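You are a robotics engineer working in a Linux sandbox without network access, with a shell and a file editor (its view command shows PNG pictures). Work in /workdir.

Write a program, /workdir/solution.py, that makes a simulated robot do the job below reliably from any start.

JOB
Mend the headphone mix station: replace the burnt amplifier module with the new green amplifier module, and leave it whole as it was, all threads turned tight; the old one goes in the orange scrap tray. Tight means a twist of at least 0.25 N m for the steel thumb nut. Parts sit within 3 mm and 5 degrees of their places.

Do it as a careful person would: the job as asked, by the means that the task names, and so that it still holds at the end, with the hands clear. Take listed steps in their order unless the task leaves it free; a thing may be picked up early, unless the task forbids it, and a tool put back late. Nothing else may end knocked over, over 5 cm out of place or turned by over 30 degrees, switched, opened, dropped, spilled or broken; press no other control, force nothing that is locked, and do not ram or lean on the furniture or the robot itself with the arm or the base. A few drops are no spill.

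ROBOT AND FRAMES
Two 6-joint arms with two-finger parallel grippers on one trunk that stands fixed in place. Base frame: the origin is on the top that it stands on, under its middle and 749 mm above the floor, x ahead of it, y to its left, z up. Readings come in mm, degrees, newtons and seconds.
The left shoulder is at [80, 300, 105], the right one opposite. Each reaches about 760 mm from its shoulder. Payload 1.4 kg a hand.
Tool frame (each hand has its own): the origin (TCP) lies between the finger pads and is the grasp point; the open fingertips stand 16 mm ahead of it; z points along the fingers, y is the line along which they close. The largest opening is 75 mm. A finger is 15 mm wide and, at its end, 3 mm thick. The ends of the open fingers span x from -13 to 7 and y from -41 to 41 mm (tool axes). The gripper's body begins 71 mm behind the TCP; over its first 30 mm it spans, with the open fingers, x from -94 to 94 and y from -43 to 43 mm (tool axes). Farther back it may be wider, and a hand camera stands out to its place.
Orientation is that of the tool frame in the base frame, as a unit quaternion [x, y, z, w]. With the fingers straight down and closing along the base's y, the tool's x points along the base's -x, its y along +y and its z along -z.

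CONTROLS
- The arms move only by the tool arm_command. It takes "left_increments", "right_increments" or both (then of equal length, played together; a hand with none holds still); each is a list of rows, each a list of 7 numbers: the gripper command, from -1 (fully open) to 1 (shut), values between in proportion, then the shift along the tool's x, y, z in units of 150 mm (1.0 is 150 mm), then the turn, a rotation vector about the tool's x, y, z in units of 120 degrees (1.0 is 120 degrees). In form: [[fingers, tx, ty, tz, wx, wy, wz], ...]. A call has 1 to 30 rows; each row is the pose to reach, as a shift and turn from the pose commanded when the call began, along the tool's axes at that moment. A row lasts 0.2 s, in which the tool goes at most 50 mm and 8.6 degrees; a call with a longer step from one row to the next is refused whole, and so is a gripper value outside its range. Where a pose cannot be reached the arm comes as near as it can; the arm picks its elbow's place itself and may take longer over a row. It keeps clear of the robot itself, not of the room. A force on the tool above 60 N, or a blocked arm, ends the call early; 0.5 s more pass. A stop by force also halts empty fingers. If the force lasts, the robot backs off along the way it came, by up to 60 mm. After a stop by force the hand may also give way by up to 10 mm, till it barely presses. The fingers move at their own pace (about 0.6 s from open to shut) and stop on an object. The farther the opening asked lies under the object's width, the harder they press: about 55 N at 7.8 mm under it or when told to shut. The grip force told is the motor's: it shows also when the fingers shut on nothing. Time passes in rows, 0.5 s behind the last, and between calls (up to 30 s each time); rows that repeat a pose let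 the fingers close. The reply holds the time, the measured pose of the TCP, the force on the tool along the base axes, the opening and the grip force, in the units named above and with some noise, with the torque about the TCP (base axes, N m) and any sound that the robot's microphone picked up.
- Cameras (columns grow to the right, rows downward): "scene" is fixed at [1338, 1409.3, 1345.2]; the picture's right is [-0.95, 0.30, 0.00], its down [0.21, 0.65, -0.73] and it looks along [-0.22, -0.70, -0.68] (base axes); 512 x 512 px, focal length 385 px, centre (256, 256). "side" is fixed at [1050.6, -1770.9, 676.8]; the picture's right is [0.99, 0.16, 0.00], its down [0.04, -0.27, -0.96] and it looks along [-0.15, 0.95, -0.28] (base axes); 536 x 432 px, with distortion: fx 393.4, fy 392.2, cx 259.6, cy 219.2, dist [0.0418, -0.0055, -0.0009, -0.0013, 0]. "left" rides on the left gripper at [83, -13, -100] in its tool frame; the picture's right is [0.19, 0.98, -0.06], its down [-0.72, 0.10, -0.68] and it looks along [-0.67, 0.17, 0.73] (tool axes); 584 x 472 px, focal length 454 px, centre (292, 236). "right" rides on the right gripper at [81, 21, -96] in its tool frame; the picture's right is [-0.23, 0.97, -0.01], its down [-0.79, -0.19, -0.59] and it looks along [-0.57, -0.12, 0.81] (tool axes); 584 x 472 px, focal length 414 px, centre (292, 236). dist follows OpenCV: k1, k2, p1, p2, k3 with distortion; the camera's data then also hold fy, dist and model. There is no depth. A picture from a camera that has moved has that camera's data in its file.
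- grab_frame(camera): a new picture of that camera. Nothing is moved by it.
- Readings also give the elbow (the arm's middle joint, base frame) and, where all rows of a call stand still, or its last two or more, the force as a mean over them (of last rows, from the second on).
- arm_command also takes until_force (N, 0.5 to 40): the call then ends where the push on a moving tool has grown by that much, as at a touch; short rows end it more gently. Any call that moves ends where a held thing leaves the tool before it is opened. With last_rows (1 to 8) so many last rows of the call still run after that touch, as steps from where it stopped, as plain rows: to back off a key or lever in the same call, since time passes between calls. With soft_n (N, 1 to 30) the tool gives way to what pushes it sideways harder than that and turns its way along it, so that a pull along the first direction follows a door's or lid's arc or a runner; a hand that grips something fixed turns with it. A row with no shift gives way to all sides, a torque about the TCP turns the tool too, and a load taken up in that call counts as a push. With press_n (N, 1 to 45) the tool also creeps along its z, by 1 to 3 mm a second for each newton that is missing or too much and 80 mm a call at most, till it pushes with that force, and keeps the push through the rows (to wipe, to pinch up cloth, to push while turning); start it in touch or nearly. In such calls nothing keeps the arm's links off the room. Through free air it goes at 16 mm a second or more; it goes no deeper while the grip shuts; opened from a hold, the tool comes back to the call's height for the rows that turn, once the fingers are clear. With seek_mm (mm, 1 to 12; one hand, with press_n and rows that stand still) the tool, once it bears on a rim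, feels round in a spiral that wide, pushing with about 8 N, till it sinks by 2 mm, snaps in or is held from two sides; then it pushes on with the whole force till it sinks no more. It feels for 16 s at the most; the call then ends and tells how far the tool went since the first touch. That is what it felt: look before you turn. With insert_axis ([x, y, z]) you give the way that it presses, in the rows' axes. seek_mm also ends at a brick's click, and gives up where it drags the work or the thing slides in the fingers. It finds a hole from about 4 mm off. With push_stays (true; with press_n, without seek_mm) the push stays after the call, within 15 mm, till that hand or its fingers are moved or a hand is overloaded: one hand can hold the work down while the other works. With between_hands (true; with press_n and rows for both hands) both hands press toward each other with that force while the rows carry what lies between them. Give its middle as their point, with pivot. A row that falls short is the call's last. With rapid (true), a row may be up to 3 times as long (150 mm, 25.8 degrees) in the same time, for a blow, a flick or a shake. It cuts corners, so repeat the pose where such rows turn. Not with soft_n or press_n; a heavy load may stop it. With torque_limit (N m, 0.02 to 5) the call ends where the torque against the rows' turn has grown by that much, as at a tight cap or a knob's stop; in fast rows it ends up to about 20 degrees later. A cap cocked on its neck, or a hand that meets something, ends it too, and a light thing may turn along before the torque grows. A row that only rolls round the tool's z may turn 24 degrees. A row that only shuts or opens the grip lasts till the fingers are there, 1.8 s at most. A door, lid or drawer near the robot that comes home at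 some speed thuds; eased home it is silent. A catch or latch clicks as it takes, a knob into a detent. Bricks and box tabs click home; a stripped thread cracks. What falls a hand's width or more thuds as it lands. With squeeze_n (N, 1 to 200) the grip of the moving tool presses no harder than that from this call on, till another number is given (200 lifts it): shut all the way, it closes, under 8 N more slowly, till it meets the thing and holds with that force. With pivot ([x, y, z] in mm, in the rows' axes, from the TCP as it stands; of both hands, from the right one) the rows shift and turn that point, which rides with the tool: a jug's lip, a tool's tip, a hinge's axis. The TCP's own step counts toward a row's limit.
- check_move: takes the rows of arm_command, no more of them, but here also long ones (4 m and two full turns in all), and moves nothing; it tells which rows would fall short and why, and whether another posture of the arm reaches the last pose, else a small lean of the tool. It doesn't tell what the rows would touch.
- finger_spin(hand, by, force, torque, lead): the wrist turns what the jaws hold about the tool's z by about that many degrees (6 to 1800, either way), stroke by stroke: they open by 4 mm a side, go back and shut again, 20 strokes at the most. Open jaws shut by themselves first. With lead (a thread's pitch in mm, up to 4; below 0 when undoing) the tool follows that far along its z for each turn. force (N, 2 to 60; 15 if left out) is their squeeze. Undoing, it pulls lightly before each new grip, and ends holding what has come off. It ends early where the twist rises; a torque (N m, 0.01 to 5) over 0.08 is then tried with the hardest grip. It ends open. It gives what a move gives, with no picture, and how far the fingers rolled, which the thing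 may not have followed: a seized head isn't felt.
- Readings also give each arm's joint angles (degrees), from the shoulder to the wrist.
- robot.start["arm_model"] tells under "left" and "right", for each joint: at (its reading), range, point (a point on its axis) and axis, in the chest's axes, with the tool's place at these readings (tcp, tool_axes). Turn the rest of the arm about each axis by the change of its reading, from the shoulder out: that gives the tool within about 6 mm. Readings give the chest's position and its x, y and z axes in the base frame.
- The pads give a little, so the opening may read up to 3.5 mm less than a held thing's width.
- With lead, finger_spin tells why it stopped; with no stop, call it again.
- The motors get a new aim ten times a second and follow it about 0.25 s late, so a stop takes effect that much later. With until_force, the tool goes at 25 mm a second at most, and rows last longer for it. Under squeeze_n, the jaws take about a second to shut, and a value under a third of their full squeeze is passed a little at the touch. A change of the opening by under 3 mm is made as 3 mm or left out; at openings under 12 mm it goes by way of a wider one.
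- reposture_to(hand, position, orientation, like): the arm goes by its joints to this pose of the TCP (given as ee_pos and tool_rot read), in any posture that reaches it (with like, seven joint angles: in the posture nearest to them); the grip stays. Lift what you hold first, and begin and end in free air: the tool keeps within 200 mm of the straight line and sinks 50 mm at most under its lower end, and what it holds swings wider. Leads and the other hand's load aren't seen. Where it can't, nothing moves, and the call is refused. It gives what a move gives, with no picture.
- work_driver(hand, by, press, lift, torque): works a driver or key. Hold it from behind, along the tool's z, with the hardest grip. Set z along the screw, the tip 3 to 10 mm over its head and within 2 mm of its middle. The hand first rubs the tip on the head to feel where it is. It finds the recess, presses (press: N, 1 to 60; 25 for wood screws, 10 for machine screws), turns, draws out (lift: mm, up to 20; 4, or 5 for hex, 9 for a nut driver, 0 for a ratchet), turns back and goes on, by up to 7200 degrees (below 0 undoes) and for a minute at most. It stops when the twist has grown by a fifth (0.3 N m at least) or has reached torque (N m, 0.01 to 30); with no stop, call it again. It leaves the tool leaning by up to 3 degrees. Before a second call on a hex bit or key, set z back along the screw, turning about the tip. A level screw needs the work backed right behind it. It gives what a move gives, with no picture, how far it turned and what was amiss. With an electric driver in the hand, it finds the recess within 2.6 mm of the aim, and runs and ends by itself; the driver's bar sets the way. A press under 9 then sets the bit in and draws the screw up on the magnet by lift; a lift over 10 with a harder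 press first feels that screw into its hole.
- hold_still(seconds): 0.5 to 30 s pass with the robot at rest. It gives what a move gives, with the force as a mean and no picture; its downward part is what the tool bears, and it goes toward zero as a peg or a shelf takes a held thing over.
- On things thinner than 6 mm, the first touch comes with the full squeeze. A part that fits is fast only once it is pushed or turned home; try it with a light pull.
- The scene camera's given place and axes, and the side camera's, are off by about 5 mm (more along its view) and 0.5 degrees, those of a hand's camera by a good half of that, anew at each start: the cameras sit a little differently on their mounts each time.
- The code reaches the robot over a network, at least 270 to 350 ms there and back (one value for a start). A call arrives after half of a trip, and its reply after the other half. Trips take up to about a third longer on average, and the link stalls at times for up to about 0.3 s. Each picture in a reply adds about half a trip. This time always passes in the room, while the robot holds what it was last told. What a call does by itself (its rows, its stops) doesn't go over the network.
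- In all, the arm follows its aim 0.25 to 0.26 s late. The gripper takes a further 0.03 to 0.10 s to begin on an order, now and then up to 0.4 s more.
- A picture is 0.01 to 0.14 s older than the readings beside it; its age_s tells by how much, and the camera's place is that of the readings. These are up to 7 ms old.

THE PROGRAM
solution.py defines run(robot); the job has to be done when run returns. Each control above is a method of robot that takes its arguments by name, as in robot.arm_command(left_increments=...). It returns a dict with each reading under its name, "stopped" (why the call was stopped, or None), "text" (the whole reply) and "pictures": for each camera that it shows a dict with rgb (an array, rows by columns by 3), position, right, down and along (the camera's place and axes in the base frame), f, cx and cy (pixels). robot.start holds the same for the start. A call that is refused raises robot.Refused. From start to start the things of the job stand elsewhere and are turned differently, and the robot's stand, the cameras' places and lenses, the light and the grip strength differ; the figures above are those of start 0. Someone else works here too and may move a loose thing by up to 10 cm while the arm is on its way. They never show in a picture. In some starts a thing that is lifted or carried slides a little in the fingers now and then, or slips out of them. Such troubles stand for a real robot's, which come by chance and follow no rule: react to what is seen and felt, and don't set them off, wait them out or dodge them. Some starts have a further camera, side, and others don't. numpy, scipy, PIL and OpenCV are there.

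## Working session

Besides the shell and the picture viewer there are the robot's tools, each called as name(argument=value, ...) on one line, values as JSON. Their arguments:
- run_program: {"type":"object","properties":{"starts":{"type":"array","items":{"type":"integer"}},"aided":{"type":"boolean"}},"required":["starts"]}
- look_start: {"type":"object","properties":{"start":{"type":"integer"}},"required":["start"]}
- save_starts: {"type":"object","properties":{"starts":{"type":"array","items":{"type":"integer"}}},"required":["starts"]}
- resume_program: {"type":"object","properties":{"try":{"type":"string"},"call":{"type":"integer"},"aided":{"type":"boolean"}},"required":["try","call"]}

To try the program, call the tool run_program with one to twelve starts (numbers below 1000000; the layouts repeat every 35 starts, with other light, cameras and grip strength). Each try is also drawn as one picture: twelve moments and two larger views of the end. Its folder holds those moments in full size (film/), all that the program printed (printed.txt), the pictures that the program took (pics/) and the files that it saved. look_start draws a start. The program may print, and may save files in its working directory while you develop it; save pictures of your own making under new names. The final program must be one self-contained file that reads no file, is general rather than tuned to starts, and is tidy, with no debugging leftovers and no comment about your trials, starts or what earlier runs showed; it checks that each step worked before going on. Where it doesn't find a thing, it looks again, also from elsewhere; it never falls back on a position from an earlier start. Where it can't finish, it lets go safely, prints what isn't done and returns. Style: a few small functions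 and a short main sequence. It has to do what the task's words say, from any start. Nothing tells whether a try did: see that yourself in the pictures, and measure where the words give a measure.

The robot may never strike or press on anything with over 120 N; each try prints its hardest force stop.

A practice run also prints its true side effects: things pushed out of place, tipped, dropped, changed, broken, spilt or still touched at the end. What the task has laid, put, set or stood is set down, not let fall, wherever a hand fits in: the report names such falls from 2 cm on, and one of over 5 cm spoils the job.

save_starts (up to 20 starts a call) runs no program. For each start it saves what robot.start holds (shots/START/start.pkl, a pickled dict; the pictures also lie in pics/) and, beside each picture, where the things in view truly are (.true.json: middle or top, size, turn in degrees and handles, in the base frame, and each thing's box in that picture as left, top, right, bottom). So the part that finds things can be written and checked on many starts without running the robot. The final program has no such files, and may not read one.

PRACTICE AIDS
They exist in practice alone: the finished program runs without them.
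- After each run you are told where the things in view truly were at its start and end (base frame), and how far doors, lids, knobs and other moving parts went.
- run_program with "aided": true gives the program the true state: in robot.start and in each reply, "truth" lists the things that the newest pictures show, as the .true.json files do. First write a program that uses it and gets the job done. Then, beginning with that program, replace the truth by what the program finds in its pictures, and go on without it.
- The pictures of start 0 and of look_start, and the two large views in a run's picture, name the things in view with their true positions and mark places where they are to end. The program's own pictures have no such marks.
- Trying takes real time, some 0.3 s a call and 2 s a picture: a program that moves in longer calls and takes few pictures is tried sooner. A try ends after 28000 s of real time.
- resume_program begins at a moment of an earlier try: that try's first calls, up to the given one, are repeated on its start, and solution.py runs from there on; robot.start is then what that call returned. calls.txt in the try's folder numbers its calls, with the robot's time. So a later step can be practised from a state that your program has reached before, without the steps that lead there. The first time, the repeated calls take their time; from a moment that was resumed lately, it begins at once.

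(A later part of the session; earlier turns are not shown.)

```bash
cd /workdir && cat src/e_arm.py src/f_bench.py
```

```text
# ------------------------------------------------------------------ the arms


class Trouble(Exception):
    """A step did not work."""


class OutOfReach(Trouble):
    """The robot would not take a pose."""


def above(T, height):
    """A pose of the tool, moved upward within the plane of the fingers."""
    up = (0, 0, 1) - T[:3, 1] * T[2, 1]
    return shift(*height * up / norm(up)) @ T


class Arm:
    """One arm, driven by its joints so that their friction and softness can be allowed for."""

    def __init__(self, robot, side, calibration):
        self.robot, self.side, self.calibration = robot, side, calibration
        self.other = self.q = self.table_hue = None
        self.part = self.grasp = None  # what it holds, and the tool's pose in that part's frame
        self.note(robot.start)
        self.command, self.opening, self.stuck = self.q, 75.0, False
        self.adrift = False  # whether the robot's own command is known only roughly, as after a stop
        self.given_mount = inv(forward(side, self.q)) @ camera_pose(robot.start["pictures"][side])
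        self.mount = self.given_mount
        # Each joint trails its command by an offset plus a friction band in the direction of travel.
        self.lag = np.c_[np.zeros(6), [.2, .65, .45, .55, .45, .3]]
        self.lag_spread = np.tile(np.diag([.5, .2]) ** 2, (6, 1, 1))

    def note(self, reply):
        """Takes in the readings; the tool's position refines the rounded joint angles."""
        self.angles, mirror = list(reply[self.side + "_joint angles"]), -np.sign(SHOULDER[self.side][1])
        q = (np.delete(self.angles, 2) - (0, 0, 0, 0, 90, 0)) * (mirror, 1, 1, 1, mirror, mirror)
        off = reply[self.side + "_ee_pos"] - forward(self.side, q)[:3, 3]
        self.note_posture(q + np.degrees(off @ np.linalg.pinv(1000 * jacobian(self.side, q))))
        self.width, self.force = reply[self.side + "_width"], np.array(reply[self.side + "_contact_force"])

    def note_posture(self, q):
        if self.q is not None and np.abs(q - self.q).max() > .1:
            self.calibration.moved(self.side, q - self.q)
        self.q = q

    @property
    def tool(self):
        return self.calibration.tool(self.side, self.q)

    @property
    def holds(self):
        return self.part is not None and self.width > max(self.part.width - 7, self.opening + 2)

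    def joints(self, T):
        return self.calibration.joints(self.side, T)

    def slack(self, q, elbow=28):
        """Degrees left to a nearly stretched elbow or to a joint's limit, which binds both its read and its true angle."""
        error = 1.4 * self.calibration.offsets(self.side)
        room = np.minimum(q + error.clip(max=0) - LOWER, UPPER - q - error.clip(min=0)) - (0, 0, elbow, 0, 0, 0)
        return np.nan_to_num(room.min(-1), nan=-99)

    def call(self, rows, command, opening, checked=False, **options):
        """Sends rows that end at this posture and opening; checked ones only if the robot would reach them all."""
        rows = {self.side + "_increments": rows}
        try:
            if checked and "fall short" in self.robot.check_move(**rows)["text"]:
                raise OutOfReach(f"the {self.side} arm would not reach")
            reply = self.robot.arm_command(**rows, **options)
        except self.robot.Refused as refusal:
            raise Trouble(f"a move of the {self.side} arm was refused: {refusal}") from refusal
        self.command, self.opening, short, before = command, opening, "out of reach" in reply["text"], self.other.q
        self.note(reply)
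        self.other.note(reply)
        if reply["stopped"] or short:  # the robot has set the command to the reading of that moment
            self.command, self.adrift = self.q, True
        if reply["stopped"]:
            self.other.command, self.other.adrift = before, True
        elif short:
            raise OutOfReach(f"the {self.side} arm cannot reach")
        return reply

    def anchor(self):
        """Tells the robot to stay where it is, by an absolute pose, so that its command is known again."""
        command = np.clip(self.q + self.sag(self.q), LOWER, UPPER)
        T = forward(self.side, command)
        with contextlib.suppress(self.robot.Refused):
            reply = self.robot.reposture_to(hand=self.side, position=T[:3, 3].tolist(), like=self.angles,
                                            orientation=Rotation.from_matrix(T[:3, :3]).as_quat().tolist())
            self.note(reply)
            self.command, self.adrift = command, bool(reply["stopped"])

    def send(self, postures, openings=None, **options):
        """Commands these postures in turn, with more rows wherever a step is too long for one."""
        path, widths = [self.command], [self.opening]
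        longest = np.array([45, 8.2]) * (3 if "rapid" in options else 1)
        for q, opening in zip(postures, itertools.repeat(self.opening) if openings is None else openings):
            step = log6(inv(forward(self.side, path[-1])) @ forward(self.side, q))
            rows = int((norm(step.reshape(2, 3)) / longest).max()) + 1
            path += list(np.linspace(path[-1], q, rows + 1)[1:])
            widths += [opening] * rows
        poses, reply = forward(self.side, np.array(path)), None
        for part in np.array_split(np.arange(1, len(path)), (len(path) + 28) // 30):
            steps = np.array([log6(inv(poses[part[0] - 1]) @ poses[k]) for k in part])
            for before, step in itertools.pairwise(steps):
                if norm(step[3:] - before[3:]) > 180:
                    step[3:] *= 1 - 360 / norm(step[3:])
            rows = np.c_[1 - np.array(widths)[part] / 37.5, steps[:, :3] / 150, steps[:, 3:] / 120].tolist()
            if (reply := self.call(rows, path[part[-1]], widths[part[-1]], **options))["stopped"]:
                break
        return reply

    def bend(self, newtons, q, point=None, recoil_upright=False):
        """How far the joints give while a point of the tool, or the held part, pushes down (or pulls up).

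        With recoil_upright the force leans a little, so that a sudden release sends the tool straight up.
        """
        J = jacobian(self.side, q, inv(self.grasp)[:3, 3] if point is None else point)
        force = (np.linalg.inv(np.swapaxes(J, -1, -2) / STIFFNESS @ J) if recoil_upright else np.eye(3))[..., 2:]
        return np.degrees(-newtons * (J @ force)[..., 0] / force[..., 2, :] / STIFFNESS)

    def sag(self, q):
        """How far the command has to lie off a posture in which the arm rests with what it holds."""
        return self.lag[:, 0] + (self.bend(-self.part.weight, q) if self.part else 0)

    def aims(self, path, lead=0):
        """The commands under which the joints follow a path, from its second posture on."""
        way = np.sign(np.diff(path, axis=0)) * (np.ptp(path, axis=0) > .04)
        return path[1:] + self.sag(path[1:]) + np.maximum(.9 * self.lag[:, 1], lead * way) * way

    def follow(self, waypoints, pace=35, free=True, lead=0):
        """Moves through joint waypoints at about pace mm a row, slowing at sharp corners and at the end."""
        points = np.array([self.q, *waypoints])
        steps = np.array([log6(inv(a) @ b) * (1, 1, 1, 5, 5, 5) for a, b in itertools.pairwise(forward(self.side, points))])
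        distance = np.cumsum(np.r_[0, np.maximum(norm(steps.reshape(-1, 2, 3)).max(1), 1e-6)])
        legs = np.diff(points, axis=0) / (norm(np.diff(points, axis=0))[:, None] + 1e-9)
        stops = np.r_[0, distance[1:-1][(legs[1:] * legs[:-1]).sum(1) < .85], distance[-1]]
        marks = [0]
        for a, b in itertools.pairwise(stops):
            t = np.linspace(0, 1, int(1.3 * (b - a) / pace) + 3)[1:]
            marks += list(a + (t + t * t * (3 - 2 * t)) / 2 * (b - a))
        path = np.array([np.interp(marks, distance, c) for c in points.T]).T
        reply = self.send(self.aims(path, lead), checked=distance[-1] > 20)
        if reply["stopped"]:
            raise Trouble(f"the {self.side} arm was stopped: {reply['stopped']}")
        self.stuck = np.abs(self.q - points[0]) < .13
        if free and not self.adrift:
            self.learn_lag(np.diff(points, axis=0), self.q - points[0])

    def learn_lag(self, legs, moved):
        """Learns from how far each joint has stopped behind its command."""
        behind = np.abs(self.command - self.q - self.sag(self.q)).max()
        self.adrift = behind > 2.4
        if behind > 4:
            raise Trouble(f"the {self.side} arm is held up")
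        self.lag_spread[:, 0, 0] += 2e-4 * np.abs(legs).sum(0).max() + 1e-3
        self.lag_spread[:, 1, 1] += 2e-4
        way = np.sign(np.where(self.stuck | (len(legs) > 1), legs[-1] * (np.abs(legs[-1]) > .04), moved))
        for k in np.flatnonzero(way):
            h, P = np.array([1, way[k]]), self.lag_spread[k]
            surprise = (self.command - self.q - self.sag(self.q))[k] - way[k] * self.lag[k, 1]
            if not self.stuck[k] or surprise * way[k] > 0:
                gain = P @ h / (h @ P @ h + .14 ** 2)
                self.lag[k] += gain * surprise
                self.lag_spread[k] = P - np.outer(gain, h @ P)
        self.lag = self.lag.clip((-1.8, .05), (1.8, 2))

    def straight(self, T, pace=12, free=True):
        """Moves the tool along a straight line."""
        start = self.tool
        step = log6(inv(start) @ T)
        shares = np.linspace(0, 1, int(max(norm(step[:3]) / 25, norm(step[3:]) / 8)) + 2)[1:]
        waypoints = self.joints(np.array([start @ exp6(share * step) for share in shares]))
        if self.slack(waypoints, elbow=17).min() < -1.5:
            raise OutOfReach(f"the {self.side} arm cannot reach")
        self.follow(waypoints, pace, free)

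    def miss(self, T):
        """How far the tool is from a pose; height and angles count less than level distance."""
        off = (self.tool - T)[:3, 3]
        return max(norm(off[:2]), .5 * abs(off[2]), .7 * norm(log6(inv(self.tool) @ T)[3:]))

    def nudge(self, off, tolerance):
        """Turns the joints that are off by more than matters, if any; one that has stuck is led further than before."""
        if not np.isfinite(off).all():
            raise OutOfReach(f"the {self.side} arm cannot reach")
        off = off * (np.abs(off) * np.maximum(np.radians(1000 * norm(jacobian(self.side, self.q))), 1) > tolerance)
        if off.any():
            self.follow([self.q + off], lead=self.stuck * (self.command - self.q - self.sag(self.q)))
        return off.any()

    def settle(self, T, tolerance):
        for _ in range(5):
            if self.miss(T) > tolerance:
                self.nudge(self.joints(T) - self.q, .35 * tolerance)

    def dip(self, depth):
        """The turn of the shoulder alone that lowers the tool this far."""
        return np.eye(6)[1] * np.degrees(-depth / 1000 / jacobian(self.side, self.q)[1, 2])

    def trim(self, T, tolerance):
        """Corrects the wrist, if need be, so that a dip brings the held part to a pose."""
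        held = self.tool @ inv(self.grasp)
        J = jacobian(self.side, self.q, inv(self.grasp)[:3, 3])[[1, 3, 4]]
        _, pitch, swing = np.degrees(np.linalg.solve(1000 * J.T, (T - held)[:3, 3]))
        return self.nudge(np.array([0, 0, 0, pitch, swing, yaw_of(inv(self.tool) @ T @ self.grasp)]), tolerance)

    def grip(self, *openings):
        """Moves the fingers to these openings in turn."""
        self.call([[1 - opening / 37.5] + [0] * 6 for opening in openings], self.command, openings[-1])

    def relax(self):
        """Takes the force out of the arm, where it is."""
        self.send([self.q + self.lag[:, 0]])

    def rise(self, height, free=True):
        """Lifts the tool by this much, or by as much as is in reach."""
        for share in (1, .7, .4):
            with contextlib.suppress(OutOfReach):
                return self.straight(shift(z=share * height) @ self.tool, free=free)

    def push(self, newtons, q, *load, **options):
        """Eases into the push that bend describes, with the arm at the posture q."""
        bend = self.bend(newtons, q, *load, **options)
        goal = q + self.lag[:, 0] + bend + np.clip(bend, -self.lag[:, 1], self.lag[:, 1])
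        rows = int(np.abs((goal - self.command) * STIFFNESS).max() / 130) + 1
        return self.send(np.linspace(self.command, goal, rows + 1)[1:])

    def view(self, picture):
        view = View(picture, self.tool @ self.mount)
        for hull in finger_hulls(self.width):
            view.cover(apply(self.tool, hull))
        return view

    def look(self):
        picture = self.robot.grab_frame(camera=self.side)["pictures"][self.side]
        read = camera_pose(picture) @ inv(self.given_mount)
        if norm((read - forward(self.side, self.q))[:3, 3]) > 1:
            self.note_posture(inverse(self.side, read))
        return self.view(picture)

    def find_camera(self, views):
        """Finds the camera's true place on the hand from the outlines of the fingers."""
        model, matches = finger_edges(self.width), []
        for view in [View(view.picture, self.given_mount) for view in views]:
            matches.append(view.fit(model, view.slide(model, SAME, 24)[1], [3, 3, 3, .05, .05, .05], (10, 8, 5, 3, 3), SAME))
        best = sorted(matches, key=lambda match: match.share)[-3:]
        self.mount = shift(*-np.median([match.T[:3, 3] for match in best], 0)) @ self.given_mount


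# Spheres (x, y, z, radius) that fill a finger, the hand and the links down to the shoulder.
FINGER = np.array([(x, y, z, r) for z, y, r, xs in (
    (12.5, 1, 3.3, (-4, 3.5)), (4, 2, 3.5, (-10, -3, 3.5)), (-5, 3, 4, (-16, -6, 3)), (-15, 4, 5, (-23, -10, 2)),
    (-28, 7, 8, (-31, -16, 0)), (-46, 11, 12, (-48, -27, -5)), (-60, 13, 14, (-76, -50, -28, -6))) for x in xs])
HAND = np.array([(x, y, -84, 17) for x in (-78, -45, -10) for y in (-28, 0, 28)]
                + [(-44, 0, z, 31) for z in (-112, -140, -166)] + [(x, 0, -105, 17) for x in (-5, 22, 48)])
LINK_SPHERES = {3: np.array([(-67, 0, 84, 35), (-67, 0, 54, 35), (0, 0, 26, 45)]),
                2: np.array([(-53, 0, 245, 50), (-56, 0, 180, 38), (-56, 0, 125, 40), (-35, 0, 65, 58), (0, 0, 5, 60)]),
                1: np.array([(0, 0, 205, 46), (0, 0, 150, 46), (0, 0, 90, 46), (0, 0, 35, 48), (0, 0, -20, 56)])}


def spheres(arm, q, width=None, true=True):
    """Centres and radii of the spheres that fill the arm, for one posture or many.

    With a width the hand is empty and that far open; else it is as now, with what it holds.
    They lie where the arm truly is, or else where the robot's own collision guard takes it to be.
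    """
    laden, width = width is None, arm.width if width is None else width
    F = frames(arm.side, q + true * arm.calibration.offsets(arm.side))
    groups = [(F[6], (FINGER + (0, width / 2, 0, 0)) * (1, s, 1, 1)) for s in (-1, 1)]
    groups += [(F[6], np.vstack([HAND, [*(arm.mount[:3, 3] + (-3, 0, -8)), 26]]))]
    for low, high in arm.part.solids[:1] if arm.part and laden else ():
        points = grid(*[np.linspace(a, b, int((b - a) / 32) + 2) for a, b in zip(low, high)]).T
        groups.append((F[6], np.c_[apply(inv(arm.grasp), points), np.full(len(points), 2)]))
    groups += [(F[k], balls) for k, balls in LINK_SPHERES.items()]
    centres = [balls[:, :3] @ np.swapaxes(T[..., :3, :3], -1, -2) + T[..., None, :3, 3] for T, balls in groups]
    return np.concatenate(centres, -2), np.concatenate([balls[:, 3] for _, balls in groups])


def sparse(centres, radii):
    """Enough of an arm's spheres to keep it off the other arm."""
    some = np.r_[0:2 * len(FINGER):3, 2 * len(FINGER):len(radii)]
    return centres[..., some, :], radii[some]


def gap_to_boxes(centres, radii, boxes):
    """Least distance from the spheres to boxes (pose of the middle, half sizes)."""
    gap = np.full(centres.shape[:-2], 999.)
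    for T, half in boxes:
        outside = np.abs(apply(inv(T), centres)) - half
        gap = np.minimum(gap, (norm(np.maximum(outside, 0)) + np.minimum(outside.max(-1), 0) - radii).min(-1))
    return gap


def gap_to_spheres(centres, radii, others, other_radii):
    square = (centres ** 2).sum(-1)[..., None] + (others ** 2).sum(-1)[..., None, :] - 2 * centres @ np.swapaxes(others, -1, -2)
    return (np.sqrt(np.maximum(square, 0)) - radii[:, None] - other_radii).min((-1, -2))


def gap_to_itself(centres, radii):
    """Least distance of the hand from its own upper arm."""
    return gap_to_spheres(centres[..., :-13, :], radii[:-13], centres[..., -5:, :], radii[-5:])


# ------------------------------------------------------------------ the bench

REST = {"left": np.array([15, -30, 110, 70, 0, 0.]), "right": np.array([-15, -30, 110, 70, 0, 0.])}
TRUNK = [((-50, -50, -30), (50, 50, 110)), ((-72, -16, 0), (12, 16, 800))]
CLUTTER = 75  # how high things may stand wherever the table is not known to be clear


def boxes_at(T, solids):
    return [(T @ shift(*np.add(low, high) / 2), np.subtract(high, low) / 2) for low, high in solids]


class Bench:
    """What is known of the table and the things on it, and the arms' ways among them."""

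    def __init__(self, robot):
        self.calibration = Calibration()
        self.arms = left, right = [Arm(robot, side, self.calibration) for side in SHOULDER]
        left.other, right.other = right, left
        self.knobs = [Knob(name + " knob", colour, shift(x, y, 1)) for (name, colour), (x, y, _) in zip(KNOB_COLOURS.items(), SHAFTS)]
        self.nuts = [Nut(name + " thumb nut", (45, 45, 50), shift(*at)) for name, at in zip(("left", "right"), STUDS)]
        self.old, self.new = Module("burnt module", (50, 35, 18), True), Module("new module", (30, 130, 55), False)
        self.case, self.plate, self.tray = Case(), Plate(), Tray("scrap tray", (205, 105, 40), seated=False)
        self.plate.fittings = self.knobs + self.nuts
        self.small = [self.old, self.new, *self.plate.fittings]
        self.parts = [self.case, self.plate, self.tray, *self.small]
        self.explored = False
        self.top, self.bare = np.zeros((2, *CHART.shape[:2]), bool)  # where the table is, and where it is bare
        self.reserved = np.zeros_like(self.bare)  # kept free for the faceplate
        self.admitted, self.leeway = np.zeros_like(self.bare), np.zeros(self.bare.shape)  # see admit
        self.rear, self.front = -15, 470  # beyond these lines there may be boards that lean outward
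        self.caution = 0  # grows with each failure of a step, and so widens margins and varies choices
        self.random = np.random.default_rng(0)

    @property
    def station(self):
        return self.calibration.station

    @property
    def table(self):
        return self.station[2, 3] - PLATE_TOP if self.explored else -5

    def hand_with(self, part):
        return next((arm for arm in self.arms if arm.part is part), None)

    def where(self, part):
        if part.seated:
            return self.station @ part.home @ shift(z=part.rise)
        arm = self.hand_with(part)
        return arm.tool @ inv(arm.grasp) if arm else part.T

    def lose(self, part):
        """Notes that a part has come loose somewhere below where it was."""
        part.T, part.seated, part.astray = self.where(part), False, True
        part.T[2, 3] = self.table
        if arm := self.hand_with(part):
            arm.part = None

    def footprint(self, part, T=None):
        cells = (apply(self.where(part) if T is None else T, part.corners) - CHART[0, 0])[:, :2] / CELL
        return cv2.fillConvexPoly(np.zeros(self.bare.shape, np.uint8), cv2.convexHull(np.int32(cells.round())), 1) > 0

    def admit(self, part, radius):
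        """Lets the hands come down around a part that has been found; leeway is the distance from where they may not."""
        corners = apply(self.where(part), part.corners)
        self.rear, self.front = min(self.rear, corners[:, 0].min() - 100), max(self.front, corners[:, 0].max() + 40)
        self.admitted |= norm((CHART - corners.mean(0))[..., :2]) < radius
        self.leeway = room_in(cv2.morphologyEx(np.uint8(self.admitted | self.bare), cv2.MORPH_CLOSE, np.ones((15, 15))))

    def standing(self):
        """The parts that lie or sit at a known place, in the open."""
        inside = [self.case, self.old, self.new] * self.plate.seated
        return [part for part in self.parts * self.explored
                if not self.hand_with(part) and (part not in inside if part.seated else part.T is not None)]

    def boxes(self, skip=None):
        boxes = boxes_at(SAME, TRUNK)
        for foot in level([self.rear, self.front], 0, CLUTTER, [180, 0]):
            boxes += boxes_at(foot @ turn(1, 35), [((0, -900, 0), (200, 900, 370))])
        boxes += boxes_at(self.station, [((-110, -65, -43), (110, 65, -3))] + Case.PINS) * (self.explored and self.plate.seated)
        return boxes + [box for part in self.standing() if part is not skip for box in boxes_at(self.where(part), part.solids)]

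    def gap(self, arm, q, width=None, skip=None, floor=None, other=None):
        """The arm's clearance from the things, and from the other arm in this posture; for one posture or many."""
        centres, radii = spheres(arm, q, width)
        gaps = [gap_to_itself(centres, radii)]
        centres, radii = centres[..., :-3, :], radii[:-3]
        below = np.minimum(np.hypot(on_chart(self.leeway, centres), np.maximum(centres[..., 2] - CLUTTER, 0)),
                           centres[..., 2] - (self.table if floor is None else floor))
        gaps += [gap_to_boxes(centres, radii, self.boxes(skip)), (below - radii).min(-1)]
        if other is not None:
            gaps += [gap_to_spheres(centres, radii, *spheres(arm.other, other)) - 4, self.guard(arm, q, width, other)]
        return np.nan_to_num(np.min(gaps, 0), nan=-99)

    def guard(self, arm, q, width, other):
        """The arm's clearance from the rest of the robot, as the robot's own guard sees it."""
        (centres, radii), others = (sparse(*spheres(*args, true=False)) for args in ((arm, q, width), (arm.other, other)))
        trunk = gap_to_boxes(centres, radii, boxes_at(SAME, TRUNK))
        return np.min([gap_to_itself(centres, radii) + 6, trunk, gap_to_spheres(centres, radii, *others)], 0) - self.caution

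    def route(self, arm, goal, margin):
        """Waypoints of a clear way to a posture, from two random trees that grow together; or None."""
        ends, gap = np.array([arm.q, goal]), functools.partial(self.gap, arm, other=arm.other.q)
        end_gaps, least_slack = gap(ends), min(arm.slack(ends).min() - .1, 1)

        def advance(a, b):
            q = np.linspace(a, b, int(np.abs(b - a).max() / 1.5) + 2)
            wanted = np.minimum((end_gaps - 1.5 + .35 * np.abs(q[:, None] - ends).max(-1)).min(-1), margin)
            for k in range(0, len(q), 16):
                bad = (gap(q[k:k + 16]) < wanted[k:k + 16]) | (arm.slack(q[k:k + 16]) < least_slack)
                if bad.any():
                    return q[max(k + bad.argmax() - 3, 0)]
            return b

        def grow(tree, aim):
            branch = tree[norm((np.array([path[-1] for path in tree]) - aim) * (1, 1, 1, .6, .5, .3)).argmin()]
            tree.append(branch + [advance(branch[-1], aim)])
            return tree[-1]

        trees = [[[end]] for end in ends]
        for k in range(200):
            aim = trees[k % 2][-1 if k % 3 else self.random.integers(len(trees[k % 2]))][-1]
            if k:
                aims = aim + self.random.normal((0, -2, 0, 0, 0, 0), 4 + k % 5 * min(k, 4), (24, 6))
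                aim = aims[np.argmax(np.minimum(gap(aims), 90) - 99 * (arm.slack(aims) < 2))]
            first = grow(trees[k % 2], aim)
            second = grow(trees[1 - k % 2], first[-1])
            if np.array_equal(first[-1], second[-1]):
                path = (first + second[-2::-1])[::1 - k % 2 * 2]
                for _ in range(30 * (k > 0)):
                    i, pull = self.random.integers(1, len(path) - 1), self.random.choice([.3, .6, 1])
                    q = path[i] + pull * ((path[i - 1] + path[i + 1]) / 2 - path[i])
                    if all(np.array_equal(advance(path[j], q), q) for j in (i - 1, i + 1)):
                        path[i:i + 1] = [] if pull == 1 and len(path) > 3 else [q]
                return path[1:]

    def travel(self, arm, goal):
        for margin in (25, 35, 25, 14) * int(self.gap(arm, goal, other=arm.other.q) > -1):
            if arm.adrift:
                arm.anchor()
            with contextlib.suppress(OutOfReach):
                if waypoints := self.route(arm, goal, margin):
                    return arm.follow(waypoints)
            if self.guard(arm, arm.q, None, arm.other.q) < 20 or arm.slack(arm.command) < 0:
                self.back_away(arm)
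        raise OutOfReach(f"the {arm.side} arm finds no clear way")

    def back_away(self, arm):
        """Takes a short step that widens the arm's clearance."""
        steps = self.random.normal(0, 1.5, (200, 6))
        merit = sum(self.gap(arm, arm.q + share * steps, other=arm.other.q) for share in (.3, .6, 1))
        with contextlib.suppress(OutOfReach):
            arm.send([arm.q + arm.sag(arm.q) + steps[np.argmax(merit + 20 * np.minimum(arm.slack(arm.q + steps), 1))]])

    def rest(self, arm):
        if np.abs(arm.q - REST[arm.side]).max() > 5:
            self.travel(arm, REST[arm.side])

    def go(self, arm, T):
        """Brings the tool to a pose, with the other arm out of the way."""
        self.rest(arm.other)
        self.travel(arm, arm.joints(T))

    def ease(self, arm, part, T, grasp, lenience=0, rise=None):
        """How comfortably the arm grasps the part at T and rises from there, for many poses or grasps; -99 if not at all."""
        low, high = (arm.joints(shift(z=z) @ T @ grasp).reshape(-1, 6) for z in (0, rise or part.hover))
        room = np.minimum(arm.slack(low), arm.slack(high)) - 3 + lenience
        ok = np.flatnonzero(room > 0)
        floor = apply(T.reshape(-1, 4, 4)[0], part.corners)[:, 2].min()
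        gap, guard = np.full((2, len(low)), -99.)
        gap[ok] = np.minimum(*(self.gap(arm, q[ok], part.opening, part, floor) for q in (low, high))) + lenience
        guard[ok] = np.minimum(*(self.guard(arm, q[ok], part.opening, REST[arm.other.side]) for q in (low, high))) + lenience - 6
        return np.where((gap > 0) & (guard > 8), np.minimum(room, 12) + np.minimum(gap, 4) + np.minimum(guard, 30) / 3, -99)
```

```bash
cd /workdir && cat src/g_seeing.py src/h_planning.py
```

```text
# ------------------------------------------------------------------ finding things

WITHIN_REACH = np.array([(x, y, 0) for x in range(-80, 520, 40) for y in range(-660, 661, 40)
                         if (x > 100 or abs(y) > 420) and np.hypot(x - 60, abs(y) - 300) < (540 if abs(y) < 420 else 390)])
STATION_HEIGHTS = PLATE_TOP + np.arange(-40, 41, 20)  # as an arm sees them before it is calibrated


def best_of(matches):
    return max(matches, key=lambda match: match.worth, default=Match(None))


def best_slide(view, part, guesses, reach):
    return max((view.slide(part.edges, T, reach) for T in guesses), key=lambda found: found[0])[1]


def viewpoint(bench, arm, points, wanted, distance, others, visited=()):
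    """A new posture, clear of the other arm's, from which the camera shows much that is wanted, and how well it shows each point."""
    q = bench.random.uniform((-130, -45, 35, 0, -55, -110), (130, 60, 160, 82, 55, 110), (30000, 6))
    tools = bench.calibration.tool(arm.side, q)
    cameras = tools @ arm.mount
    ok = (cameras[:, 2, 2] < -.62) & (cameras[:, 2, 3] < 1.25 * distance) & (arm.slack(q) > 4)
    ok &= tools[:, 2, 3] > 55 + np.where(on_chart(bench.leeway, tools[:, :3, 3]) > 55, bench.table, CLUTTER)
    ok = np.flatnonzero(ok & (gap_to_boxes(tools[:, None, :3, 3], 55, bench.boxes()) > 0))[:3000]
    q, cameras = q[ok], cameras[ok]
    rays = np.float32(points) - np.float32(cameras[:, None, :3, 3])
    view = arm.view(arm.robot.start["pictures"][arm.side])
    room = cv2.distanceTransform(np.pad(1 - view.covered[1:-1, 1:-1], 1), cv2.DIST_L2, 3)
    in_view = np.clip(sample(room, view.pixel(rays @ np.float32(cameras[:, :3, :3]))) / 30 - .5, 0, 1)
    shown = in_view * (rays[..., 2] < -.6 * norm(rays)) * np.minimum(distance / norm(rays), 1) ** 4
    merit = shown @ wanted / (1 + np.abs(q - arm.q).max(1) / 400)
    for camera in visited:
        merit *= np.clip(norm((cameras - camera)[:, :3, 3]) / 80, .3, 1)
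    for batch in np.array_split(np.argsort(-merit), 50):
        for k in batch[np.min([bench.gap(arm, q[batch], other=other) for other in others], 0) > 35]:
            return merit[k], arm, q[k], shown[k]
    return 0, arm, arm.q, 0


def look_around(bench, points, count, distance, arms=(), wanted=1.0):
    """Takes pictures, each from where it shows most of the points that are still unseen."""
    wanted, visited = wanted * np.ones(len(points)), []
    for _ in range(count):
        options = [viewpoint(bench, arm, points, wanted, distance, [REST[arm.other.side]], visited) for arm in arms or bench.arms]
        _, arm, q, shown = max(options, key=lambda option: option[0])
        wanted *= 1 - .85 * shown
        with contextlib.suppress(OutOfReach):
            bench.rest(arm.other)
            bench.travel(arm, q)
        visited.append(bench.calibration.tool(arm.side, q) @ arm.mount)
        yield arm, arm.look()


def on_seat(bench, part, T):
    off = apply(inv(bench.station @ part.home), T[:3, 3])
    return norm(off[:2]) < 5 and abs(off[2]) < part.entry + 3 and tilt_of(T) < 12


def can_rest(bench, part, T):
    """Whether a small part can lie like that: on something, and not within anything."""
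    middle = apply(T, part.patch[0])
    on_case = np.all(np.abs(apply(inv(bench.station), middle)[:2]) < (110, 65))
    free = gap_to_boxes(middle[None], 5, bench.boxes(part)) > 0 or on_seat(bench, part, T)
    return free and -3 < middle[2] - bench.table < 38 + PLATE_TOP * on_case


def refit(bench, view, part, T, spins=(0,)):
    """Fits a loose part near T, trying it spun about its own axis; a small part has to show its colour, too."""
    sigma = [10, 10, 10, part.slant, part.slant, 10] if tilt_of(T) < 10 else [10] * 6
    match = view.fit(part.edges, T, sigma, (8, 5, 4, 3, 3))
    match = best_of([match] + [view.fit(part.edges, match.T @ turn(2, spin), sigma, (4, 3, 3)) for spin in spins])
    middle, radius = part.patch
    painted = view.share_painted(apply(match.T, middle + grid(*[(-.45, 0, .45)] * 3).T * radius), part.colour)
    return match if part not in bench.small or painted > .45 and can_rest(bench, part, match.T) else Match(T)


def detect(bench, view, part, heights, region=True):
    """The best match for a part that lies at one of these heights over the table, in a region of the chart."""
    (middle, radius), matches = part.patch, []
    for height in heights:
        for place in view.patches(part.colour, radius, bench.table + height + middle[2], 1 + 3 // len(heights), region):
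            reach = .8 * radius * view.f / norm(place - view.camera[:3, 3]) + 6
            for lie in part.lies:
                guesses = level(*place, np.arange(0, 360, 10)) @ lie @ inv(shift(*middle))
                matches.append(refit(bench, view, part, best_slide(view, part, guesses, reach)))
    matches.sort(key=lambda match: match.worth)
    return best_of(refit(bench, view, part, match.T, part.spins) for match in matches[-5:])


def track(bench, view, part, T):
    """The best match for a part that lies much as at T."""
    guesses = [shift(*k * (view.camera - T)[:3, 3]) @ T for k in (0, -.08, .08)]
    return best_of(refit(bench, view, part, view.slide(part.edges, guess, 45)[1], part.spins) for guess in guesses)


def detect_near(bench, view, part, T):
    """The best match for a part that lies near T, on whichever face."""
    middle = apply(T, part.patch[0])
    return detect(bench, view, part, [middle[2] - part.patch[0][2] - bench.table], norm((CHART - middle)[..., :2]) < 30)


def as_expected(view, match, T):
    """Whether a match, though perhaps faint, shows a part just where it should be."""
    return match.share > .45 and match.count > 20 and norm(np.subtract(*view.project([match.T[:3, 3], T[:3, 3]]))) < 15


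def locate(bench, view, part):
    """Refines the pose of a loose part; tells whether it is still about where it was."""
    match = track(bench, view, part, part.T)
    if match.share < .8 or tilt_of(match.T) > 30:
        fresh = detect_near(bench, view, part, part.T)
        match = fresh if fresh.worth > max(match.worth + .6, 1.3) else match
    if seen := match.worth > 1.3 or as_expected(view, match, part.T):
        part.T = match.T
    return seen


def agree(bench, part, a, b):
    """Whether two matches are good, and show the same."""
    near = norm(apply(a.T, part.patch[0]) - apply(b.T, part.patch[0])) < 6 + .4 * part.patch[1] and tilt_of(inv(a.T) @ b.T) < 20
    return near and min(a.worth, b.worth) > 1.1 and a.share + b.share > 1.5 - .025 * bench.caution


def confirm(bench, part, T):
    """Tells whether two close looks from different sides show a loose part near T, and notes how it lies."""
    views, guesses = [], []
    for _, view in look_around(bench, apply(T, part.corners), 4, 190):
        views.append(view)
        guesses += [match.T for match in (track(bench, view, part, T), detect_near(bench, view, part, T)) if match.worth > 1.1]
        pairs = [pair for guess in guesses for pair in itertools.combinations([track(bench, view, part, guess) for view in views], 2)
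                 if agree(bench, part, *pair)]
        if pairs:
            part.T, part.astray = best_of(max(pairs, key=lambda pair: pair[0].worth + pair[1].worth)).T, False
            bench.admit(part, 90 + 1.3 * part.patch[1])
        if pairs or len(guesses) < 2 * len(views) - 3:
            break
    return bool(pairs)


def search(bench, part, around, views=()):
    """Searches these pictures for a loose part, and then new ones, first around a place and then farther off."""
    points = WITHIN_REACH + (0, 0, bench.table)
    further = look_around(bench, points, 16, 330, wanted=.01 + np.exp(-norm((points - around[:3, 3])[:, :2]) / 70))
    levels = [(4, room_in(~bench.top) < 80), (PLATE_TOP + BOARD * (not bench.plate.seated), bench.footprint(bench.case))]
    matches, wrong = [], []
    for count, batch in enumerate(itertools.chain([views], ([view] for _, view in further))):
        matches += [detect(bench, view, part, [height], region) for view in batch for height, region in levels]
        match = best_of(match for match in matches if match.worth > max(2.5 - .2 * count, 1.2)
                        and all(norm((match.T - other.T)[:3, 3]) > 25 or match.worth > other.worth + .3 for other in wrong))
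        if match.T is not None:
            if confirm(bench, part, match.T):
                return
            wrong.append(match)
    raise Trouble(f"the {part.name} is nowhere to be seen")


def find(bench, part):
    """Looks at a loose part from near by, and searches if it is not where it was."""
    if not confirm(bench, part, part.T):
        search(bench, part, part.T)
    if part in bench.small and on_seat(bench, part, part.T):
        part.seated, part.rise = True, max((part.T - bench.station @ part.home)[2, 3] - 1, 0)
        raise Trouble(f"the {part.name} is on its seat")


def sight(bench, arm, view):
    """Finds the station in a picture, which refines its pose and the arm's calibration; gives the match or None."""
    top = bench.plate if bench.plate.seated else bench.case
    for reach, depths, rolls in ((21, [0], [0]), (120, (-15, 0, 15), (-5, 0, 5)), (0, [], [])):
        if reach:
            T = best_slide(view, top, view.camera @ level(0, 0, *grid(depths, rolls)) @ inv(view.camera) @ bench.station, reach)
        elif (T := detect(bench, view, top, STATION_HEIGHTS).T) is None:
            break
        match = view.fit(top.edges, T, [10, 10, 10, 5, 5, 5], (12, 8, 6, 4, 3, 3))
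        if match.share > .55 and match.count > 60 or 0 < reach < 30 and match.worth > 1.1:
            bench.calibration.update(arm.side, arm.q, match)
            return match


def check_hand(arm, view, fresh=False):
    """Sees how the held part sits in the fingers, and assumes no more slip than the picture calls for."""
    if not arm.holds:
        raise Trouble(f"the {arm.part.name} is not in the fingers")
    expected, (depths, angles) = arm.tool @ inv(arm.grasp), grid((-6, 0, 6, 12), range(-16, 17, 8))
    slid = best_slide(view, arm.part, arm.tool @ shift(z=depths) @ turn(1, angles) @ inv(arm.grasp), 30)
    options = [(expected, [.01] * 6), (expected, [1.5, 1, .8, 1.5, 1.5, 3]), (slid, [9, 3, 9, 6, 12, 18])][fresh:]
    matches = [view.fit(arm.part.edges, T, sigma, (6, 4, 3, 3), expected, arm.grasp) for T, sigma in options]
    match = next(match for match in matches if match.share >= max(other.share for other in matches) - .07)
    if match.worth > 1:
        arm.grasp = inv(match.T) @ arm.tool
    view.cover(apply(arm.tool @ inv(arm.grasp), arm.part.corners))
    return match


def seat_error(bench, arm, part):
    """How high over its place a mounted part is seen, and how far turned."""
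    for _, view in itertools.chain([(arm, arm.look())], look_around(bench, apply(bench.where(part), part.corners), 3, 190, [arm])):
        if station := sight(bench, arm, view):
            seat = station.T @ part.home
            match = best_of(view.fit(part.edges, T, [.15, .15, 9, .3, .3, 20], (5, 4, 3, 3), seat)
                            for T in seat @ level(0, 0, *grid(np.arange(0, part.entry, 2), (-10, 0, 10))))
            if match.worth > 1 or as_expected(view, match, seat):
                return log6(inv(seat) @ match.T)[[2, 5]]
    bench.lose(part)
    raise Trouble(f"the {part.name} is not in its place")


def find_station(bench):
    """Looks from several sides until the station is seen."""
    points = WITHIN_REACH + (0, 0, bench.table + PLATE_TOP)
    wanted = np.exp(-norm(points - bench.station[:3, 3]) / 50)
    if not any(sight(bench, arm, view) for arm, view in look_around(bench, points, 8, 300, wanted=wanted)):
        raise Trouble("the station is nowhere to be seen")


def chart_table(bench, arm, views):
    """Notes where the pictures of one camera show the bare, green table."""
    colours, seen = map(np.array, zip(*[view.chart(bench.table) for view in views]))
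    hues = colours[..., 1:]
    near = seen & (norm(CHART - bench.station[:3, 3]) < 320)
    arm.table_hue = np.median(hues[near & (hues[..., 0] < np.median(hues[near][:, 0]))], 0)
    bare = np.uint8(seen & (CHART[..., 0] < bench.front) & (norm((hues - arm.table_hue) * (1, .6)) < .13))
    bench.bare |= np.any([cv2.morphologyEx(mask, cv2.MORPH_OPEN, np.ones((5, 5))) for mask in bare], 0)
    bench.top = cv2.morphologyEx(np.uint8(bench.bare), cv2.MORPH_CLOSE, np.ones((91, 91)), borderValue=0) + bench.bare > 0


def survey(bench):
    """Finds the station, calibrates both arms on it, and finds the tray, the new module and the bare table."""
    shots, match = {arm: [(arm.q, arm.look())] for arm in bench.arms}, Match(None)
    for count, (arm, view) in enumerate(look_around(bench, WITHIN_REACH, 24, 480)):
        shots[arm].append((arm.q, view))
        if match.worth < 4:
            match = best_of([match, detect(bench, view, bench.plate, STATION_HEIGHTS)])
        if count > 9 and match.worth > 1:
            break
    else:
        raise Trouble("the station is nowhere to be seen")
    bench.calibration.restart_station(match.T)
    for arm in bench.arms:
        arm.find_camera([view for _, view in shots[arm]])
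    for distance, wanted in ((330, 1), (200, 3)):
        for arm in bench.arms:
            views = look_around(bench, apply(bench.station, grid(range(-90, 91, 30), (-40, 0, 40), [0]).T), wanted + 4, distance, [arm])
            if len(list(itertools.islice((view for _, view in views if sight(bench, arm, view)), wanted))) < wanted:
                raise Trouble(f"the {arm.side} camera does not find the station")
        bench.explored = True
        bench.admit(bench.case, 190)
    for arm in bench.arms:
        for q, view in shots[arm]:
            view.camera = bench.calibration.tool(arm.side, q) @ arm.mount
        chart_table(bench, arm, [view for _, view in shots[arm]])
    views = [view for arm in bench.arms for _, view in shots[arm]]
    search(bench, bench.tray, bench.station, views)
    search(bench, bench.new, bench.tray.T, views)


# ------------------------------------------------------------------ planning

WEIGHT, HOLD, PULL = 13, 26, 28  # of the station, the push that holds it down, and the hardest pull
TIGHT = .5  # N m, with a margin for the wrist's friction
FINGERTIPS = (0, 0, TIP)
DIRECT = 200  # the merit of a grasp that need not be changed on the way
PLACES = np.random.default_rng(0).uniform((0, -660, 0), (520, 660, 360), (9000, 3)).T


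def goals(bench, part):
    """The poses in which a loose part may end."""
    if part is bench.old:
        return bench.tray.T @ level(0, 0, Tray.floor, range(0, 360, 30))
    return bench.station @ part.home @ turn(2, range(0, 360, 30) if part in bench.nuts else [0])


def fitness(bench, arm, part, grasps, lenience=0):
    """How well the arm brings the part to its goal with each of these grasps; 0 if not at all."""
    ease = np.mean([bench.ease(arm, part, T, grasps, lenience).clip(0) for T in goals(bench, part)], 0)
    return ease * np.clip(1 - tilt_of(grasps @ DOWN) / (part.lean + 2 * lenience), 0, 1)


def pick_merits(bench, arm, part, T, fit):
    """Merits of the grasps on a part at T: over DIRECT for those that serve at its goal, 0 for those out of reach."""
    grasps = part.grasps()
    ease = bench.ease(arm, part, T, grasps).clip(0) * np.clip(1 - ((T @ grasps)[:, 2, 1] / .45) ** 2, 0, 1)
    return (ease > 0) * (ease + np.where(fit > 0, DIRECT + 4 * np.minimum(ease, fit), 150 - tilt_of(grasps @ DOWN)))


def spots(bench, arm, part, grasp, lie):
    """Poses on the bare table in which the arm can set the part down, the best first."""
    taken = np.any([bench.footprint(other) for other in bench.standing() + [bench.case] if other is not part], 0)
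    room = room_in(bench.bare & ~taken & ~(bench.reserved & (part is not bench.plate)))
    poses = level(*PLACES[:2], bench.table - apply(lie, part.corners)[:, 2].min(), PLACES[2]) @ lie
    points = grid(*[np.linspace(low, high, int((high - low) / 25) + 2) for low, high in zip(*part.solids[0])][:2], [0], [1])
    clear = on_chart(room, np.swapaxes(poses @ points, 1, 2)[..., :3]).min(1)
    inland = on_chart(room_in(bench.top | (CHART[..., 0] < 150)), poses[:, :3, 3])
    way = np.abs(arm.joints(poses @ grasp) - arm.joints(bench.where(part) @ grasp)) @ (.08, .05, .05, .05, .05, .03)
    merit = np.minimum(clear, 40) / 4 + np.minimum(inland, 160) / 12 - np.nan_to_num(way, nan=99)
    ease = np.zeros(len(poses))
    if (clear > 22).any():
        ease[clear > 22] = bench.ease(arm, part, poses[clear > 22], grasp, 2 * (arm.part is part))
    return poses[ease > 0][np.argsort(-(merit + ease)[ease > 0])]


def plan_spot(bench, arm, part, grasp):
    """Where to set a part down, upright or else on its side, so that it is best taken up again; and the merit of that."""
    fits, best = {hand: fitness(bench, hand, part, part.grasps()) for hand in bench.arms}, (None, 0)
    for tilt in (0, 90, -90)[:len(part.lies)]:
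        poses = spots(bench, arm, part, grasp, exp6(np.r_[ANY, tilt * grasp[:3, 1]]))
        for T in (poses[k * k] for k in range(30) if k * k < len(poses)):
            merit = max(pick_merits(bench, hand, part, T, fits[hand]).max() for hand in bench.arms)
            if merit > DIRECT + 3.5 * max(fit.max() for fit in fits.values()):
                return T, merit
            best = max(best, (T, merit), key=lambda option: option[1])
    return best


def plan_pick(bench, part):
    """The arm and grasp that bring a loose part to its goal, or else to a better spot on the way."""
    grasps = part.grasps()
    options = [(merit + bench.random.normal(0, 2 * bench.caution), merit, arm, grasp) for arm in bench.arms for merit, grasp
               in zip(pick_merits(bench, arm, part, part.T, fitness(bench, arm, part, grasps)), grasps) if merit]
    for _, merit, arm, grasp in sorted(options, key=lambda option: -option[0])[:12]:
        if merit > DIRECT or plan_spot(bench, arm, part, grasp)[1] > merit:
            return arm, grasp
    part.astray = True
    raise Trouble(f"no hand can take the {part.name}")


def plan_lift(bench):
    """The arm and grasp that lift the faceplate, and where they lay it down."""
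    plate, grasps = bench.plate, bench.plate.grasps()
    options = [(fit, arm, grasp) for arm in bench.arms for fit, grasp in zip(fitness(bench, arm, plate, grasps), grasps) if fit]
    for _, arm, grasp in sorted(options, key=lambda option: -option[0]):
        T, merit = plan_spot(bench, arm, plate, grasp)
        if merit > DIRECT:
            return arm, grasp, T
    raise Trouble("there is no room for the faceplate")


def plan_turning(bench, nut, arms, pitches):
    """The arm and pitch that turn a nut farthest in one stroke, the ends of that stroke, and the yaws at which it can come down."""
    options, yaws = [], np.arange(0, 720, 5)
    for arm, pitch, lenience in itertools.product(arms, pitches, (0, 2)):
        turning, rising = (bench.ease(arm, nut, bench.station @ nut.home, nut.grasp(yaws, pitch), lenience, rise)
                           for rise in (14, nut.hover))
        for k in range(72):
            span = np.arange(k, k + np.argmin(np.r_[turning[k:k + 43] > 0, 0]))
            if len(span) > 6 and rising[span].max() > 0:
                merit = len(span) * (1 - abs(pitch) / 40) / (1 + lenience / 2) + turning[span].min() / 10 + bench.random.normal(0, bench.caution)
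                entries = yaws[span[rising[span] > 0]]
                options.append((merit, arm, pitch, *yaws[span[[0, -1]]], bench.random.permutation(entries) if bench.caution else entries))
    if not options:
        raise Trouble(f"no hand can turn the {nut.name}")
    return max(options, key=lambda option: option[0])[1:]


def rate_holds(bench, arm, part, plans):
    """Merits, grasps and holding poses for plans: the grasp's stroke, yaw and pitch, then place and angles of the other hand.

    Each want is a measure, the least of it that will do, and how much of it is ample.
    """
    (span, yaw, pitch, x, y, swing, lean, roll), holder = plans.T, arm.other
    if part in bench.nuts:
        pitch, pull, spins = pitch / 2, 0, np.linspace(0, span, 3)
        wants = [(np.hypot(x - part.home[0, 3], y - part.home[1, 3]), 20, 130), (-np.abs(span - 65), -42, -3), (-np.abs(pitch), -24, 0)]
    else:
        bearable = [(WEIGHT * edge + HOLD * (edge - s * at)) / (edge - s * part.home[k, 3])
                    for k, (edge, at) in enumerate(((105, x), (60, y))) for s in (-1, 1)]
        pull, spins, wants = PULL, [0], [(np.min(bearable, 0), 12, 24), (-np.abs(pitch), -110, 0)]
    grasps = part.grasp(yaw - wrap(yaw, part.yaws[1]), pitch)
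    holds = level(x, y, TIP + BOARD * (not bench.plate.seated), swing) @ shift(z=-TIP) @ turn(1, -lean) @ level(0, 0, TIP, roll) @ DOWN
    holds[:, 2, 3] += 6.5 * np.abs(holds[:, 2, 0])
    working = [arm.joints(bench.where(part) @ level(0, 0, rise, spin) @ grasps) for spin in spins for rise in (0, part.hover)]
    holding = [holder.joints(shift(z=rise) @ bench.station @ holds) for rise in (6, 32)]
    bend = holder.bend(HOLD, holding[0], FINGERTIPS)
    working, holding = np.array(working + [working[0] + arm.bend(-pull, working[0], ANY, True)]), np.array(holding + [holding[0] + bend])
    real, commanded = ([sparse(*spheres(arm, working, part.width, true)), sparse(*spheres(holder, holding, 0, true))]
                       for true in (True, False))
    apart = [gap_to_spheres(a[i], a_radii, b[j], b_radii) - guard for ((a, a_radii), (b, b_radii)), guard, j in (
        (real, 0, 0), (real, 0, 1), (commanded, 2 + bench.caution, 0), (commanded, 6 + bench.caution, 2)) for i in range(len(a) - (j < 2))]
    apart += [gap_to_itself(*balls).min(0) + 2 - bench.caution for balls in commanded]
    clear = np.min([bench.gap(holder, holding[0], 0), 100 - np.abs(x), 55 - np.abs(y)], 0)
    wants += [(np.min(apart, 0), 10, 32), (clear, 0, 5), (-np.abs(bend).max(1), -36, -15),
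              (np.minimum(arm.slack(working).min(0), holder.slack(holding).min(0)), 1, 8),
              (bench.gap(arm, working[:-1:2], part.opening, part).min(0), -1, 3)]
    merit = 1 - sum(np.clip((ample - value) / (ample - least), 0, None) ** 2 for value, least, ample in wants)
    return np.nan_to_num(merit, nan=-1e9), grasps, holds


def plan_hold(bench, part):
    """The arm and grasp that pull or twist a part, where the other hand holds the station down, and the twist's stroke."""
    options, spread = [], np.array([70, 180, 30, 100, 55, 180, 45, 180])
    for arm in sorted(bench.arms, key=lambda arm: norm(SHOULDER[arm.side] - bench.where(part)[:3, 3])):
        plans = bench.random.uniform(-spread, spread, (1500, 8))
        for step in np.geomspace(.3, .02, 14):
            best = plans[np.argsort(-rate_holds(bench, arm, part, plans)[0])[:40]]
            plans = np.vstack([best, bench.random.normal(np.tile(best, (9, 1)), step * spread)])
        options.append([arm] + [value[0] for value in rate_holds(bench, arm, part, plans[:1])] + [plans[0, 0]])
        if options[-1][1] > .96:
            break
    arm, merit, *plan = max(options, key=lambda option: option[1])
    if merit < -.5:
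        raise Trouble(f"there is no room for both hands at the {part.name}")
    return arm, *plan
```

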